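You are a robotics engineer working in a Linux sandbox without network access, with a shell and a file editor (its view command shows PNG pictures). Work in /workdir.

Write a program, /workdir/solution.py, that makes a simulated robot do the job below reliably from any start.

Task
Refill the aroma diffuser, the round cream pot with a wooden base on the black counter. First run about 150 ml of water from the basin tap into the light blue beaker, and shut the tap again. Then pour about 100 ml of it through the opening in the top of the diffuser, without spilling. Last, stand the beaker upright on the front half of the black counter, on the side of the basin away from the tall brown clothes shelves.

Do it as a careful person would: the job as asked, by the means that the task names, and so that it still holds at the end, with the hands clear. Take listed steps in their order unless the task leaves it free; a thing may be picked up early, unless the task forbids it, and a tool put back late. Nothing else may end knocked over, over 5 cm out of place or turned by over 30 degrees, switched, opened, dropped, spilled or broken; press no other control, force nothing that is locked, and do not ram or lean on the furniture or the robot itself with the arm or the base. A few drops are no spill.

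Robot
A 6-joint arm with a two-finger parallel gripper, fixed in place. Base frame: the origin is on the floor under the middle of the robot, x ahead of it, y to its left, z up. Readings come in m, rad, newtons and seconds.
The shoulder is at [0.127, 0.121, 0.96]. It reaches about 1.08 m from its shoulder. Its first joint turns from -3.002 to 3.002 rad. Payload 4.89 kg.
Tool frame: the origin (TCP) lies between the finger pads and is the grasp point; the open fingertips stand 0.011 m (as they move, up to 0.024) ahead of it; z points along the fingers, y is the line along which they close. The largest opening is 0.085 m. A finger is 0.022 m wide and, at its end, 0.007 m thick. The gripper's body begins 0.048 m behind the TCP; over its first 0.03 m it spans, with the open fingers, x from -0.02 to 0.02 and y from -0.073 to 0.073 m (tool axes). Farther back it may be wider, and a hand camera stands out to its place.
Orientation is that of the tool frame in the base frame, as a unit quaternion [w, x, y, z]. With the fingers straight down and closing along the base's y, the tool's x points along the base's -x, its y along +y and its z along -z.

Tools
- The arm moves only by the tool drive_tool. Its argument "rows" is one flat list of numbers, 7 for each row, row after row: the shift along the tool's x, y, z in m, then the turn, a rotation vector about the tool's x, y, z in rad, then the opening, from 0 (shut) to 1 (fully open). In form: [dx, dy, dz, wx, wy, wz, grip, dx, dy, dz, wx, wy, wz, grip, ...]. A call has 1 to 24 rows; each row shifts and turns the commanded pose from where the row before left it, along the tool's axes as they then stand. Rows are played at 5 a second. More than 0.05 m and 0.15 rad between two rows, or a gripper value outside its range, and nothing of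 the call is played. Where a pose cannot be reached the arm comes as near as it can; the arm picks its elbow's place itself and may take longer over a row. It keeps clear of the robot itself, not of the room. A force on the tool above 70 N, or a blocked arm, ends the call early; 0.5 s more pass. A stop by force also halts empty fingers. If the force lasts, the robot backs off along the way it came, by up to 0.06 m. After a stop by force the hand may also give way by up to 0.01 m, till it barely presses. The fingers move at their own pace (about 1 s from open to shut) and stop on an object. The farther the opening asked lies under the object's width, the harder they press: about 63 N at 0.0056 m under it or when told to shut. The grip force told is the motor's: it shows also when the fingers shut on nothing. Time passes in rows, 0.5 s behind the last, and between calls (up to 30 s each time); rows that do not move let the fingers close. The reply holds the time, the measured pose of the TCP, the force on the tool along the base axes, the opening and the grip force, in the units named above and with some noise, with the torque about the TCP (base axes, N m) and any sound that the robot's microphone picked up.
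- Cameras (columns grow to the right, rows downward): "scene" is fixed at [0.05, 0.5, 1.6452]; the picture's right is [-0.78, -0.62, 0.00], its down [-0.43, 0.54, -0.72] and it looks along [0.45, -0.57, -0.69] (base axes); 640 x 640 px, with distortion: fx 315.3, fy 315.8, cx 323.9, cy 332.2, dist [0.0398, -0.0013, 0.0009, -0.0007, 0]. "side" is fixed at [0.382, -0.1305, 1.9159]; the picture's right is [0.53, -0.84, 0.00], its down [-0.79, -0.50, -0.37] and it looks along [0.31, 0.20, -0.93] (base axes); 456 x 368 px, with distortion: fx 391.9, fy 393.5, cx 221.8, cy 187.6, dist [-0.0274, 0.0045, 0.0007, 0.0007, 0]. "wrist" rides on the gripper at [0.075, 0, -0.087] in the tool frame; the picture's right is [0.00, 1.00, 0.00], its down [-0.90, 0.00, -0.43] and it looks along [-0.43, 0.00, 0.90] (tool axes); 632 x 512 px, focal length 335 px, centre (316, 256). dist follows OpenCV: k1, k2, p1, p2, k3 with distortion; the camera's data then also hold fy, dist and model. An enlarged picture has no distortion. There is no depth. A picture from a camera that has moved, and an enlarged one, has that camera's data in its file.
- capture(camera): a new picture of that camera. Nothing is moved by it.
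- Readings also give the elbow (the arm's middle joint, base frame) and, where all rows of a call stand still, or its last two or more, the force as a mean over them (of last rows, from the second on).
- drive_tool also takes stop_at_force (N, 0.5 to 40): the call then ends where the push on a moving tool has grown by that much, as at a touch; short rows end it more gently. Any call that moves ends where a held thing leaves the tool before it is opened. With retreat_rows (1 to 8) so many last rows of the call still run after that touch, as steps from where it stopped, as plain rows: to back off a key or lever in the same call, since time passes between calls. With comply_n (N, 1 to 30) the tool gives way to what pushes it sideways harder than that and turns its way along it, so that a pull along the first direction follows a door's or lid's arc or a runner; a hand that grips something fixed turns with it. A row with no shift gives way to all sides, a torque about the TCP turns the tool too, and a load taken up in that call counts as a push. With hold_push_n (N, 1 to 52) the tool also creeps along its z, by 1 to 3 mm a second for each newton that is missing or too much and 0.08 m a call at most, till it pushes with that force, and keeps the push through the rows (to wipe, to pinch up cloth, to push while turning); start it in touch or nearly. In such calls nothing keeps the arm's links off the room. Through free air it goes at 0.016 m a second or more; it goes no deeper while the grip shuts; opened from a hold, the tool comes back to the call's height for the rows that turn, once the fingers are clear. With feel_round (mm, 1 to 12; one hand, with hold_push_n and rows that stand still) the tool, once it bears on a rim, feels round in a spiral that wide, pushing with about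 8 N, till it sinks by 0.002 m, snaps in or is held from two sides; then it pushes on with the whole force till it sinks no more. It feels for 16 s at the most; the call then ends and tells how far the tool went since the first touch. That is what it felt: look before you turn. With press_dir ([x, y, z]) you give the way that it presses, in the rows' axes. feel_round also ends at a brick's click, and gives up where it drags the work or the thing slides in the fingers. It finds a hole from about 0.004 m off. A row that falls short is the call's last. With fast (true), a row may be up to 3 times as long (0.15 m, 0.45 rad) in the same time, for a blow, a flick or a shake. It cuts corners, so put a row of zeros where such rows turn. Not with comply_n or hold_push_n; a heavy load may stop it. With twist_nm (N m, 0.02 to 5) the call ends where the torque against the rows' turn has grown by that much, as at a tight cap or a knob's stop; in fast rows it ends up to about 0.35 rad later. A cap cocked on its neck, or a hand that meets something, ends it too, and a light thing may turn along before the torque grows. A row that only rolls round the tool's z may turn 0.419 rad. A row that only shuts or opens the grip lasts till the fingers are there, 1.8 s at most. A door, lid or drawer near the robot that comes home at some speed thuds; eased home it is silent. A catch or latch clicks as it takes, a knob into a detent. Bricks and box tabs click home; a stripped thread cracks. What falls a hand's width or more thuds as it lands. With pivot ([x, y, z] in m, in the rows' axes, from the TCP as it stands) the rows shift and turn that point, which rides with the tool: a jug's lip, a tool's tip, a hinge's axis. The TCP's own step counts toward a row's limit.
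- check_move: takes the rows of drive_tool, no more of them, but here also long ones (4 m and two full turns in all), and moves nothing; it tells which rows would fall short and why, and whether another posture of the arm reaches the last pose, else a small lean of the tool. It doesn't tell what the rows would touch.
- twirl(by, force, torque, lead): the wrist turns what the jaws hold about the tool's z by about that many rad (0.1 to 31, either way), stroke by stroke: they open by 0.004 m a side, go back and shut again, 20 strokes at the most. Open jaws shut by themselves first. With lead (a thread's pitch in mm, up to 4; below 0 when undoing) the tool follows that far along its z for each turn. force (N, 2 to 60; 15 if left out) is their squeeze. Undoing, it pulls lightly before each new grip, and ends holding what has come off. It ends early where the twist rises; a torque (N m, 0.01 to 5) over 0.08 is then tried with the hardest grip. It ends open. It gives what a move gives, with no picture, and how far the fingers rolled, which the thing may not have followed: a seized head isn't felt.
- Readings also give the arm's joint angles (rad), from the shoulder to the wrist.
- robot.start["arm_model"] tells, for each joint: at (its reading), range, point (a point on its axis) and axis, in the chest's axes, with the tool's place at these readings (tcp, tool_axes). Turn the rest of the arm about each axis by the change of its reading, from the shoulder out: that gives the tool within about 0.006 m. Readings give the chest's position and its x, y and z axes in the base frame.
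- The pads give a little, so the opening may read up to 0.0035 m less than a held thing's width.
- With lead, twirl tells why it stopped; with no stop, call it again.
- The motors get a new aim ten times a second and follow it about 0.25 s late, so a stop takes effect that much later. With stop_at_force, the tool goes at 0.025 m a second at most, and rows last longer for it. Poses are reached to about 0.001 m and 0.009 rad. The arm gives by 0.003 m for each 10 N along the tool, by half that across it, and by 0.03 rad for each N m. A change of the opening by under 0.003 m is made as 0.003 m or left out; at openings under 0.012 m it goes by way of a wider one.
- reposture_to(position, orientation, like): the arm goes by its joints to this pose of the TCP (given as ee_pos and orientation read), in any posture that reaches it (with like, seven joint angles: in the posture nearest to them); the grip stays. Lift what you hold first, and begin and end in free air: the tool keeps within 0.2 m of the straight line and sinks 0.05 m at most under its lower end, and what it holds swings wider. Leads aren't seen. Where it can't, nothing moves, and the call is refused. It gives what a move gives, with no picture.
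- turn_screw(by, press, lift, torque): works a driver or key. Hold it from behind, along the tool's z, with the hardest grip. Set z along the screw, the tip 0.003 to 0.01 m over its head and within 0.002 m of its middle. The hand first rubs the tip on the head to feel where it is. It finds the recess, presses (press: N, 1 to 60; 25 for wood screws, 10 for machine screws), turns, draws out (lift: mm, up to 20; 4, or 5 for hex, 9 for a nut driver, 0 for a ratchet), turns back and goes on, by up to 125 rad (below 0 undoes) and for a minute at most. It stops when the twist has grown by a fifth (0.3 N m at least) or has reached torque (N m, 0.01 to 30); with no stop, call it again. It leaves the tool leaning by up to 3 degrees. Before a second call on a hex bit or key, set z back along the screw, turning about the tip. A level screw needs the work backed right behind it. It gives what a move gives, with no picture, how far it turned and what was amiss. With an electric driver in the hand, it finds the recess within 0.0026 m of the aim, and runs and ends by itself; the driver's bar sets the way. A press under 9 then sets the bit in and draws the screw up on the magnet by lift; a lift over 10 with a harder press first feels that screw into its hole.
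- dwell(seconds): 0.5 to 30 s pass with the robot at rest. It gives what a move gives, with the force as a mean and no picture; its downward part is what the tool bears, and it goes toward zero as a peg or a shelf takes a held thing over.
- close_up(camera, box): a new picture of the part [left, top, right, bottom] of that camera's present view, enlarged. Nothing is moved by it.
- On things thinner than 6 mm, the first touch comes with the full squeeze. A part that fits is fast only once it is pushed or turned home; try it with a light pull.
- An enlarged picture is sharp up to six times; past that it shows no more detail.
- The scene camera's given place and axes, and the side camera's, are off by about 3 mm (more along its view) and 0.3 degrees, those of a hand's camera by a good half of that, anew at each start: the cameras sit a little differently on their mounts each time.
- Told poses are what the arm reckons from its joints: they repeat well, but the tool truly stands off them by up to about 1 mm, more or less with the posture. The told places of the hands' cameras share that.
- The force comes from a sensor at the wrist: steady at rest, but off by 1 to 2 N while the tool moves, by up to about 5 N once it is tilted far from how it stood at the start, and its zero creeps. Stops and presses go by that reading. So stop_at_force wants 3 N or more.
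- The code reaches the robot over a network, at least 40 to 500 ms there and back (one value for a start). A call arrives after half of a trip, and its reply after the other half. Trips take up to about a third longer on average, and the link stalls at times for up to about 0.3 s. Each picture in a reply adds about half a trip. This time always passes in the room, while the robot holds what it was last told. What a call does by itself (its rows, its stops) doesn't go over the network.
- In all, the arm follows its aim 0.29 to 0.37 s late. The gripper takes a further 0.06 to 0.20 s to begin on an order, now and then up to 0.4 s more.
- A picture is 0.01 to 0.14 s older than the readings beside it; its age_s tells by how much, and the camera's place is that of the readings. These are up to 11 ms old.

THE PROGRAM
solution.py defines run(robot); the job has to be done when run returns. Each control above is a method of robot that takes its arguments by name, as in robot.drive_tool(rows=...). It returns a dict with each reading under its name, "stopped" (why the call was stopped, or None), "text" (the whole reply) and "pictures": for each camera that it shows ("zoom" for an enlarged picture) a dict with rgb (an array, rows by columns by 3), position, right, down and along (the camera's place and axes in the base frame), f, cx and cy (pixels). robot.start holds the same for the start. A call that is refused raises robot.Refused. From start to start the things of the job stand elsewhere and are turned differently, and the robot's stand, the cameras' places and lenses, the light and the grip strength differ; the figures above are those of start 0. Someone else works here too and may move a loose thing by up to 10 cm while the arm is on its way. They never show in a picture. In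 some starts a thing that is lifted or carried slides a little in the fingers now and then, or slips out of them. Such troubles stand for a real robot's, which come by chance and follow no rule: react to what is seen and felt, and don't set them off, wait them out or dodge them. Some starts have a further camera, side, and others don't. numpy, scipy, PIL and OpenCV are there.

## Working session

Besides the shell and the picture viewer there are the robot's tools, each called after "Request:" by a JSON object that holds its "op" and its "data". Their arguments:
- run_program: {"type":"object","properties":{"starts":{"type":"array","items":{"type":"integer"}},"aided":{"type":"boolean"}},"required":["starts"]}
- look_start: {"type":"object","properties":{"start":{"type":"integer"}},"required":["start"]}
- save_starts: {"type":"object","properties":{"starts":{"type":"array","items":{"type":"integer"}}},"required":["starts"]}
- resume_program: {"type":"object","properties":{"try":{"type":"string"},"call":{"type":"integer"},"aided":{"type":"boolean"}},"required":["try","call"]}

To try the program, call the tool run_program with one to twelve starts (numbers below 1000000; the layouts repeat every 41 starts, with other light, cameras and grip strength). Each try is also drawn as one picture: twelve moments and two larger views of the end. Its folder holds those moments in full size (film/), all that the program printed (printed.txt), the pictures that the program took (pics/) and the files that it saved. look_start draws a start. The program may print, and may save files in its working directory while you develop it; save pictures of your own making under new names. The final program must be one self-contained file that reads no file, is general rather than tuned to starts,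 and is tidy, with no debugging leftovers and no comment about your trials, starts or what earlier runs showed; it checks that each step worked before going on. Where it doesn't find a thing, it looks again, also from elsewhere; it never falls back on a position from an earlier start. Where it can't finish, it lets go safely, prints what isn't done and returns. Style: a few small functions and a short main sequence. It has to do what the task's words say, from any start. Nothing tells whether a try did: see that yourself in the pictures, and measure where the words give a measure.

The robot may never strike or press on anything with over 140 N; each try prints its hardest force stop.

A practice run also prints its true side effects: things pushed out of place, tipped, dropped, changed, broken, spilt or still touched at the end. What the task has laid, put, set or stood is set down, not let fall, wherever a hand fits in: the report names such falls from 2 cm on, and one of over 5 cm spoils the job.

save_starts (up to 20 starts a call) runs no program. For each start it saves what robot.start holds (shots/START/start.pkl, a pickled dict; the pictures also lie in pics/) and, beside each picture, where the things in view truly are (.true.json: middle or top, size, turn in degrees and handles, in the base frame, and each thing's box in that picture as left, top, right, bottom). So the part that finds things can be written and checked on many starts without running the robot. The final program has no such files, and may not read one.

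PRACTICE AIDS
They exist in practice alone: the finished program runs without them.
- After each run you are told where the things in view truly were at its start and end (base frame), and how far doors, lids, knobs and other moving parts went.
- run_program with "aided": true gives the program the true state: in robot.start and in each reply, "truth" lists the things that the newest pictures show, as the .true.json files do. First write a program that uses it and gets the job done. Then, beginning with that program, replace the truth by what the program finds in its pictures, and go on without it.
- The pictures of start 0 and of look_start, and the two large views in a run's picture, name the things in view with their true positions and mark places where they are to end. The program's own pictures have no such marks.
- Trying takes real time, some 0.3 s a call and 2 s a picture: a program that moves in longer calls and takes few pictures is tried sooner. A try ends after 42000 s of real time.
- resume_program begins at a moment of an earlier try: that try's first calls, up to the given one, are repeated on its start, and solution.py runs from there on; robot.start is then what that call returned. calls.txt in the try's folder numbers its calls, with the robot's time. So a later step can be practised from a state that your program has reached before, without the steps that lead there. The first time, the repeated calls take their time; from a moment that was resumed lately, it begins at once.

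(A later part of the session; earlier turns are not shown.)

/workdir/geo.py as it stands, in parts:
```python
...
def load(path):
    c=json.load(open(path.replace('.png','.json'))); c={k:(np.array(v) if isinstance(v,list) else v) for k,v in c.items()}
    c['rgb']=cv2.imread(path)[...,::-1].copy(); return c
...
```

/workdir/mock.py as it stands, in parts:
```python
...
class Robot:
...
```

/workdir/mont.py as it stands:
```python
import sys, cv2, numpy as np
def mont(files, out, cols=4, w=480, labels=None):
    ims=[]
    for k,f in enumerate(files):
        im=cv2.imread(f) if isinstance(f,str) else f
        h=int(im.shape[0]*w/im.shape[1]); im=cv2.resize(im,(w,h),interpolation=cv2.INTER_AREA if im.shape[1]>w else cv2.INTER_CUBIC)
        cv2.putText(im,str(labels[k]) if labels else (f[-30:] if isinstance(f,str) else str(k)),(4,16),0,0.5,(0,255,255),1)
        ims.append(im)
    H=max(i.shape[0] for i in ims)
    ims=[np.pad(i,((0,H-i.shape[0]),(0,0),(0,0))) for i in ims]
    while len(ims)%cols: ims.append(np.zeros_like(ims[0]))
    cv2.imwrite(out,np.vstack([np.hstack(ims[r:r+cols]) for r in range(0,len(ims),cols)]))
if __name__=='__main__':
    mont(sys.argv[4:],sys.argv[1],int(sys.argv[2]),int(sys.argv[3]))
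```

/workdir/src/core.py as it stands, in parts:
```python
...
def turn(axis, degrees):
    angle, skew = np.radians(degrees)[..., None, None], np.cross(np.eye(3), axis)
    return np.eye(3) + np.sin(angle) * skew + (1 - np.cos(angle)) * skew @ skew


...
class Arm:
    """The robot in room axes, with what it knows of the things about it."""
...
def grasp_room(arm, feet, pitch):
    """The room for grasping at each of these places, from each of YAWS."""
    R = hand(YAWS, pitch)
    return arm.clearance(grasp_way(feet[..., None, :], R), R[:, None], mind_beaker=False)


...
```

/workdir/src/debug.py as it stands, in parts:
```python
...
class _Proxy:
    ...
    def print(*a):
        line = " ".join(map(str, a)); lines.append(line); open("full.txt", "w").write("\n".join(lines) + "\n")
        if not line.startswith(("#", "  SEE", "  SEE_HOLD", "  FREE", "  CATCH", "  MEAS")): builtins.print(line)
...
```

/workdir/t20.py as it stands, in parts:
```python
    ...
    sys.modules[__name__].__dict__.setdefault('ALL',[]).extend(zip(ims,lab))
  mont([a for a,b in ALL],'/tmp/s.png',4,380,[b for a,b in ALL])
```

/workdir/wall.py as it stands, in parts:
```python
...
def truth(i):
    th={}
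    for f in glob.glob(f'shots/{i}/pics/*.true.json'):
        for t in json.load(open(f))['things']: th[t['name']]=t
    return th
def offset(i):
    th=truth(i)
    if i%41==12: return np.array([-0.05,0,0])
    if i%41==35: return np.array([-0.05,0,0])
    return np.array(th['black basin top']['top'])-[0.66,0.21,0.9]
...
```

```bash
cd /workdir; cat /tmp/j1.out /tmp/j2.out | cut -c1-240; cat > t23.py <<'E'
import mock as M, numpy as np, io, contextlib
C=M.C
from wall import truth,offset
# share of beaker moves (4-10 cm, not touching the diffuser) with no way to grasp, by pitch
rng=np.random.default_rng(0)
def ok(P,r): return -0.293+r*.8<P[0]<0.222-r and P[1]<0.615-r and (P[0]/(0.209+r))**2+(P[1]/(0.273+r))**2>1 and np.hypot(P[0]-.177,P[1]-.28)>r+.04
out=[]
for i in range(41):
    th=truth(i); o=offset(i)+M.B0
    B,D=[np.array([*th[n]['centre'][:2],0.9])-o for n in('water beaker','aroma diffuser')]
    arm=C.Arm(M.Robot(i,B,D,o)); arm.origin=o; arm.diffuser=D
    P=[]
    while len(P)<60:
        b=B+rng.uniform(0.04,0.1)*C.turn(C.UP,rng.uniform(0,360))@C.X
        if ok(b,0.04) and np.linalg.norm(b-D)>0.103: P.append(b)
    P=np.array(P)
    out.append(np.column_stack([np.full(60,i),P[:,:2],np.linalg.norm(P-D,axis=1)]+[C.grasp_room(arm,P,p).max(-1) for p in (35,45,55,62)]))
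A=np.vstack(out); np.save('/tmp/A.npy',A); np.set_printoptions(suppress=True,linewidth=200)
for k,p in enumerate((35,45,55,62)): print(p,(A[:,4+k]<0.002).mean().round(4),(A[:,4+k]<0.006).mean().round(4))
print('any',(A[:,4:].max(1)<0.002).mean(),(A[:,4:7].max(1)<0.002).mean())
print(A[A[:,6]<0.002].round(3)[:50])
E
python3 t23.py
```

```text
bad 0
bad 0
35 0.0138 0.0215
45 0.0122 0.0167
55 0.0069 0.0134
62 0.0049 0.0106
any 0.0040650406504065045 0.006910569105691057
[[12.    -0.156  0.518  0.107 -0.011 -0.007 -0.004  0.   ]
 [12.    -0.144  0.513  0.105 -0.012 -0.009 -0.003  0.001]
 [12.    -0.144  0.517  0.109 -0.008 -0.005 -0.001  0.003]
 [12.    -0.199  0.511  0.104 -0.008 -0.008 -0.006 -0.001]
 [12.    -0.127  0.517  0.114 -0.009 -0.004  0.002  0.006]
 [12.    -0.142  0.517  0.109 -0.008 -0.005  0.     0.003]
 [12.    -0.111  0.498  0.105 -0.017 -0.008 -0.003  0.001]
 [12.    -0.193  0.513  0.104 -0.009 -0.009 -0.004 -0.   ]
 [12.    -0.1    0.498  0.112 -0.013 -0.006 -0.001  0.003]
 [12.    -0.115  0.509  0.112 -0.013 -0.007 -0.002  0.002]
 [12.    -0.134  0.509  0.104 -0.018 -0.009 -0.008 -0.003]
 [12.    -0.15   0.522  0.112 -0.007 -0.006 -0.001  0.003]
 [15.    -0.131  0.533  0.116 -0.002 -0.002  0.002  0.006]
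 [15.    -0.11   0.523  0.104 -0.012 -0.009 -0.007 -0.003]
 [15.    -0.144  0.522  0.108 -0.007 -0.004 -0.003  0.001]
 [15.    -0.143  0.519  0.105 -0.006 -0.006 -0.006 -0.002]
 [15.    -0.114  0.532  0.113 -0.005 -0.005 -0.002  0.002]]
```

```bash
cd /workdir; S="135 136 137 138 139 140 108 109 110 111 112 113"; python3 - $S <<'E'
import sys,cv2
from mont import mont
mont([cv2.imread(f'runs/020_start{s}/film.png')[600:,700:1220] for s in sys.argv[1:]],'/tmp/e.png',4,480,sys.argv[1:])
E
sed -i "s#'/tmp/s.png',4,380#'/tmp/s.png',7,260#" t20.py; python3 t20.py $(for s in $S; do echo 020_start$s; done) | awk '{printf "%s:%s ", substr($1,10), $4}'; cmp solution.py runs/020_start135/solution.py && echo same; grep -n "open(\|truth\|import" solution.py
```

```text
135:145 135:49 136:148 136:53 137:151 137:53 138:149 138:47 139:148 139:41 140:145 140:47 108:151 108:51 109:146 109:43 110:142 110:42 111:149 111:46 112:145 112:46 113:148 113:62 113:45 same
7:import itertools
8:import time
10:import cv2
11:import numpy as np
12:from scipy import ndimage
13:from scipy.optimize import minimize
14:from scipy.spatial.transform import Rotation
```

View /tmp/e.png

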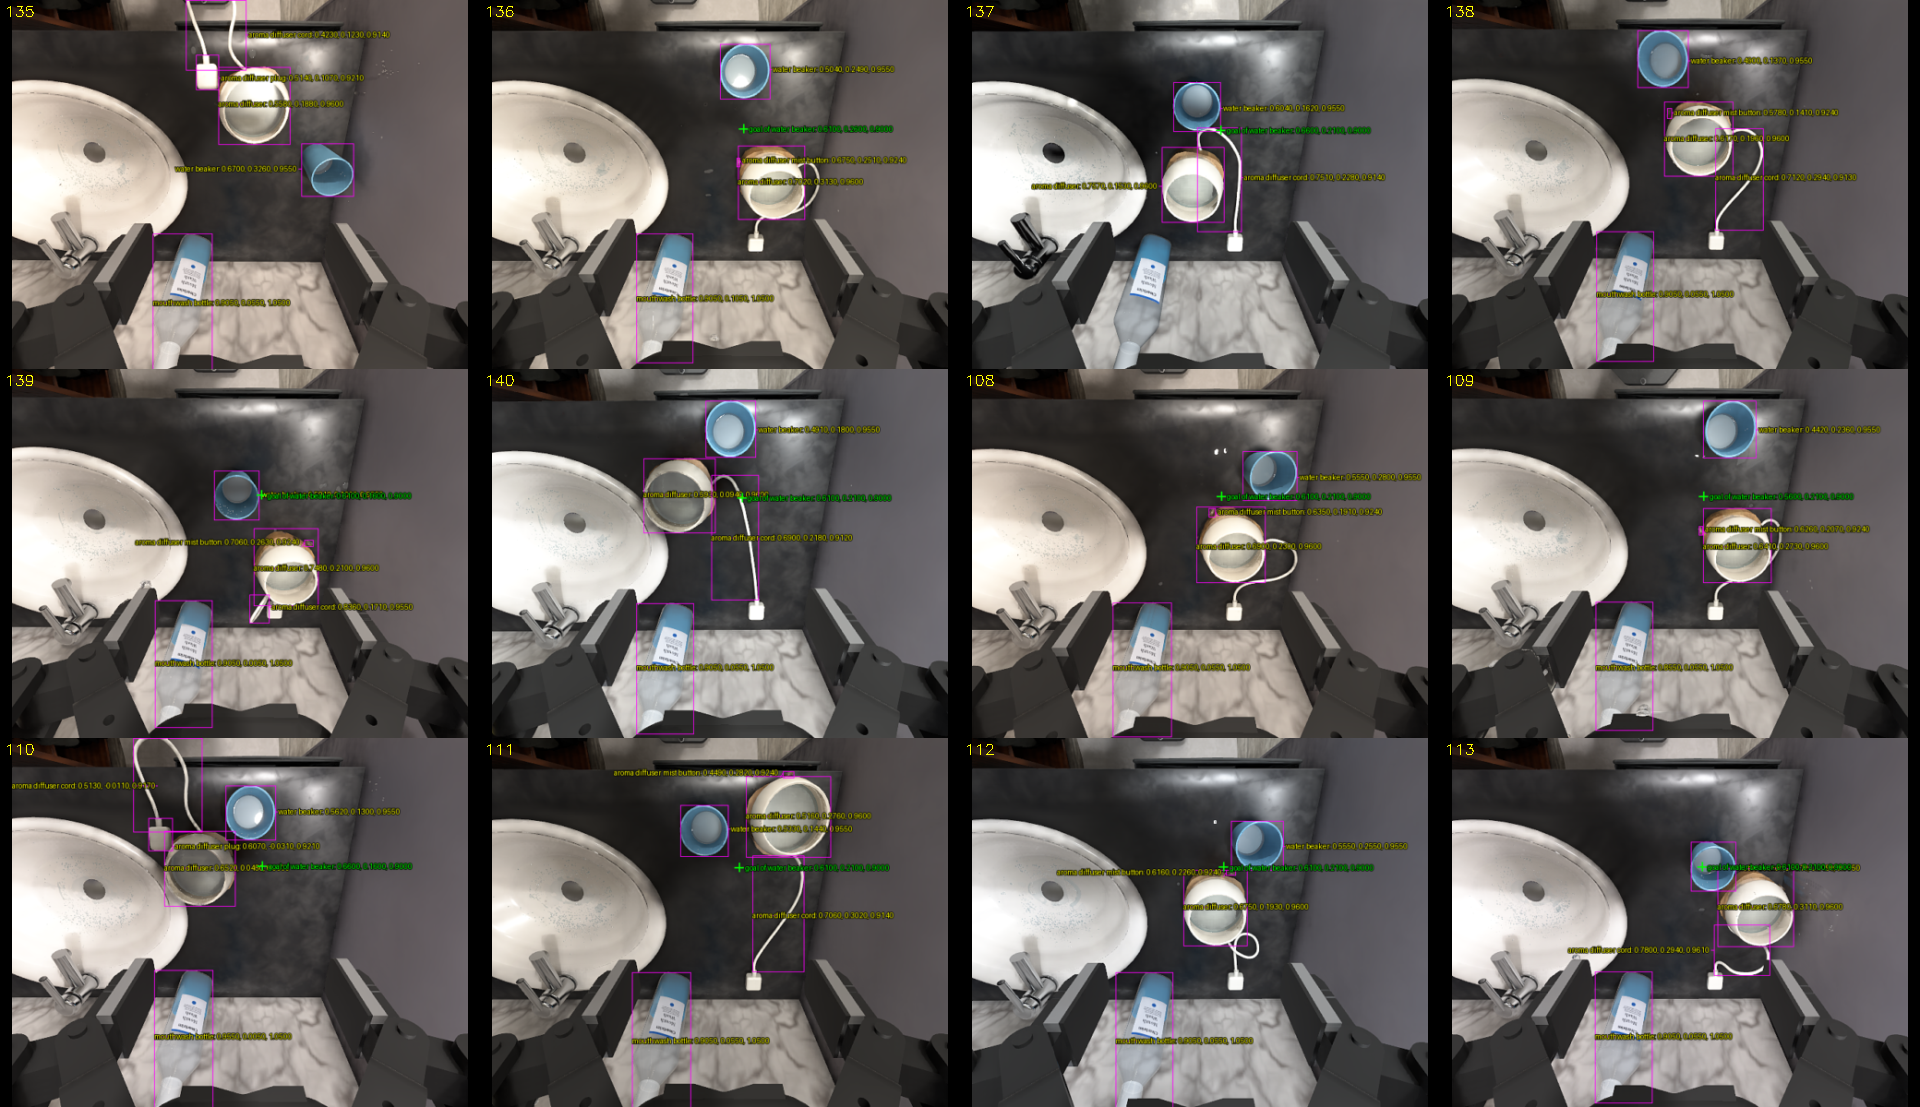

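View /tmp/s.png

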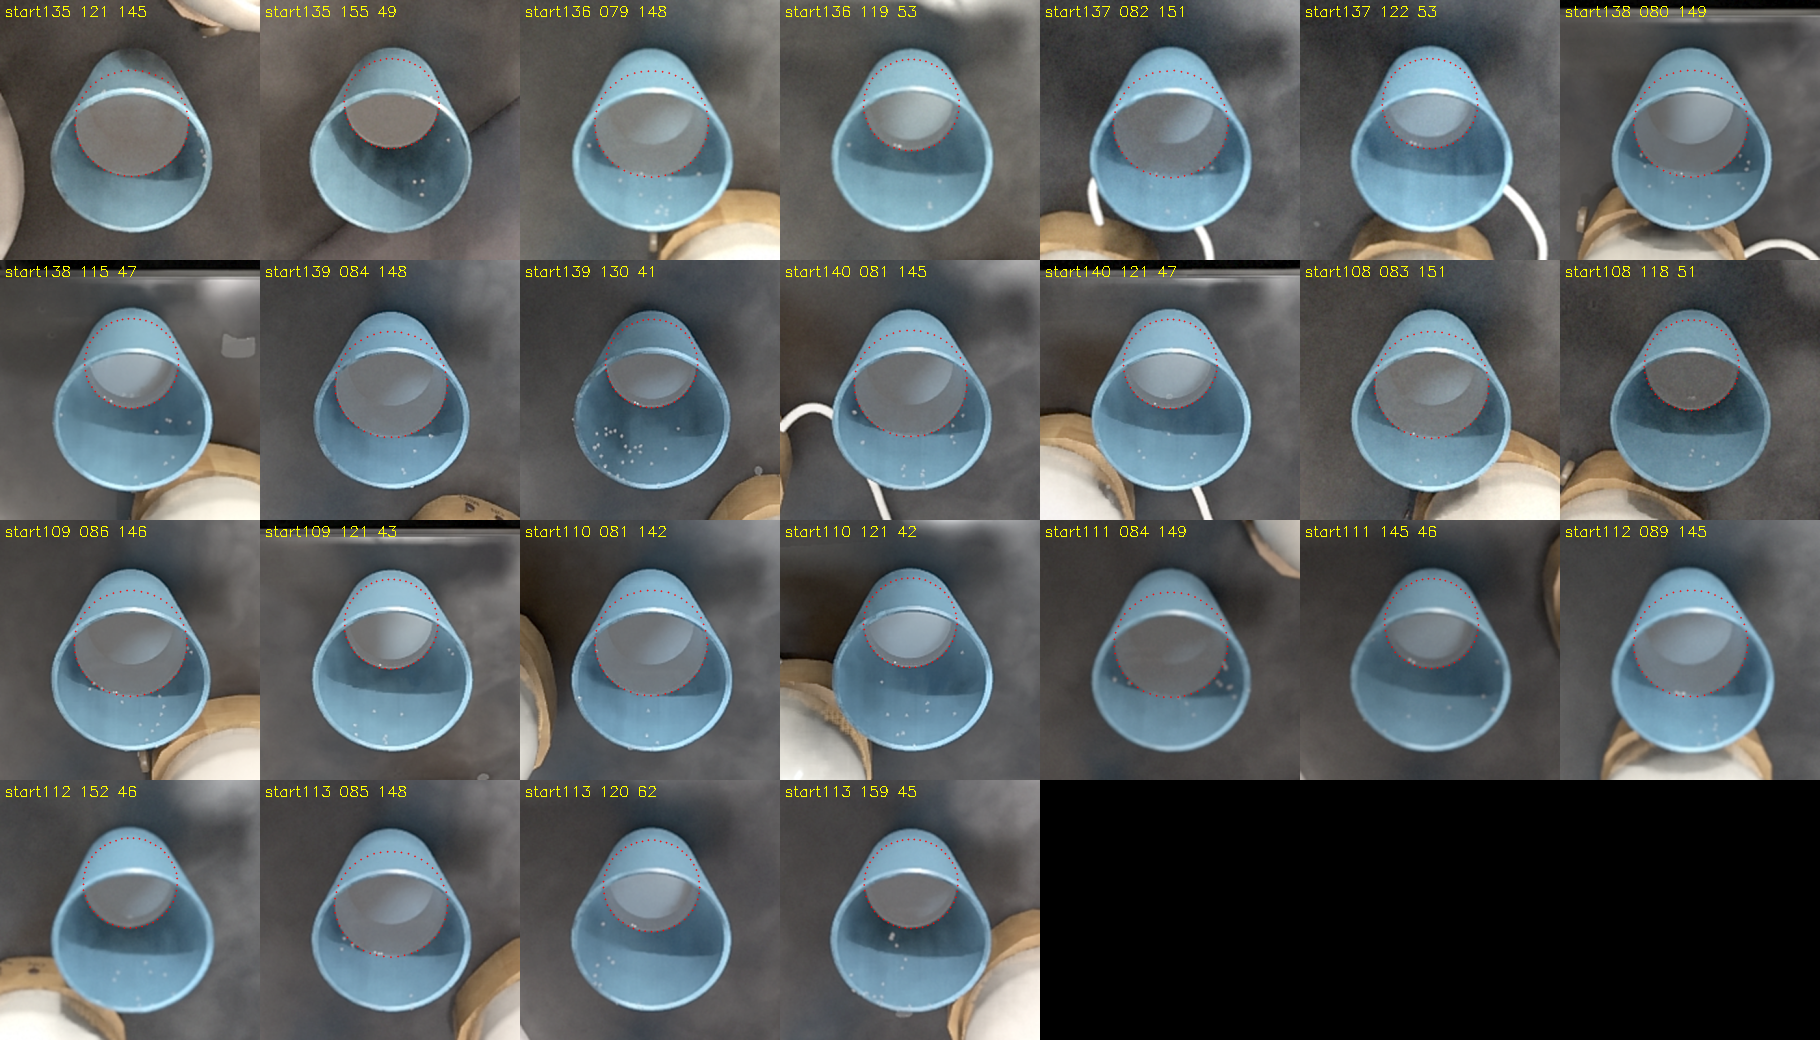

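```bash
cd /workdir; for d in runs/*_start*; do if [ -f $d/log.json ]; then python3 - $d <<'E'
import json,sys,os
d=sys.argv[1]; L=json.load(open(d+'/log.json'))
if not any(e.get('truth') for e in L) and not d.startswith(('runs/018',)): print(d, '|', open(d+'/printed.txt').read().strip().split('\n')[-1][:130])
E
fi; done; ls runs | cut -c1-3 | uniq -c | tr '\n' ' '; for d in runs/00*_start* runs/01[0-5]_start*; do [ -f $d/log.json ] || echo $d $(grep -c truth $d/solution.py) $(tail -n1 $d/printed.txt | cut -c1-90); done | awk '$2==0'
```

```text
runs/017_start26 | TypeError: 'NoneType' object is not subscriptable
runs/017_start27 | Done: drew 155 ml, poured 101 ml and stood the beaker on the counter.
runs/017_start28 | Done: drew 146 ml, poured 96 ml and stood the beaker on the counter.
runs/017_start30 | Done: drew 151 ml, poured 98 ml and stood the beaker on the counter.
runs/017_start31 | Done: drew 152 ml, poured 98 ml and stood the beaker on the counter.
runs/017_start32 | Done: drew 146 ml, poured 91 ml and stood the beaker on the counter.
runs/017_start33 | Done: drew 154 ml, poured 97 ml and stood the beaker on the counter.
runs/017_start34 | Done: drew 148 ml, poured 98 ml and stood the beaker on the counter.
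runs/017_start35 | Done: drew 154 ml, poured 97 ml and stood the beaker on the counter.
runs/017_start37 | Done: drew 152 ml, poured 136 ml and stood the beaker on the counter.
runs/017_start38 | Done: drew 137 ml, poured 96 ml and stood the beaker on the counter.
runs/017_start39 | Stopped, as the tap's lever is not seen. Not done: draw the water and shut the tap; pour into the diffuser; stand the beaker on th
      1 004       1 005       1 006       1 007       1 008       1 009       1 010       1 011       3 012       1 013       1 014      12 015      12 016      12 017      12 018      12 019      12 020 runs/009_start2 0 go [0.5369 0.1724 1.106 ] err [ 0.0002 -0.0001 0.0005] 0.005 F [-2.2, -1.3, -2.1] T [0.19
runs/010_start2 0 go [0.5288 0.142 1.106 ] err [ 0.0003 -0.0005 0.0002] 0.0038 F [-2.1, -1.5, -1.7] T [0.2
runs/011_start2 0 go [0.6883 0.2087 1.1495] err [ 0.0011 -0.0005 0.0003] 0.0069 F [-3.1, -0.9, -0.6] T [0.1
```

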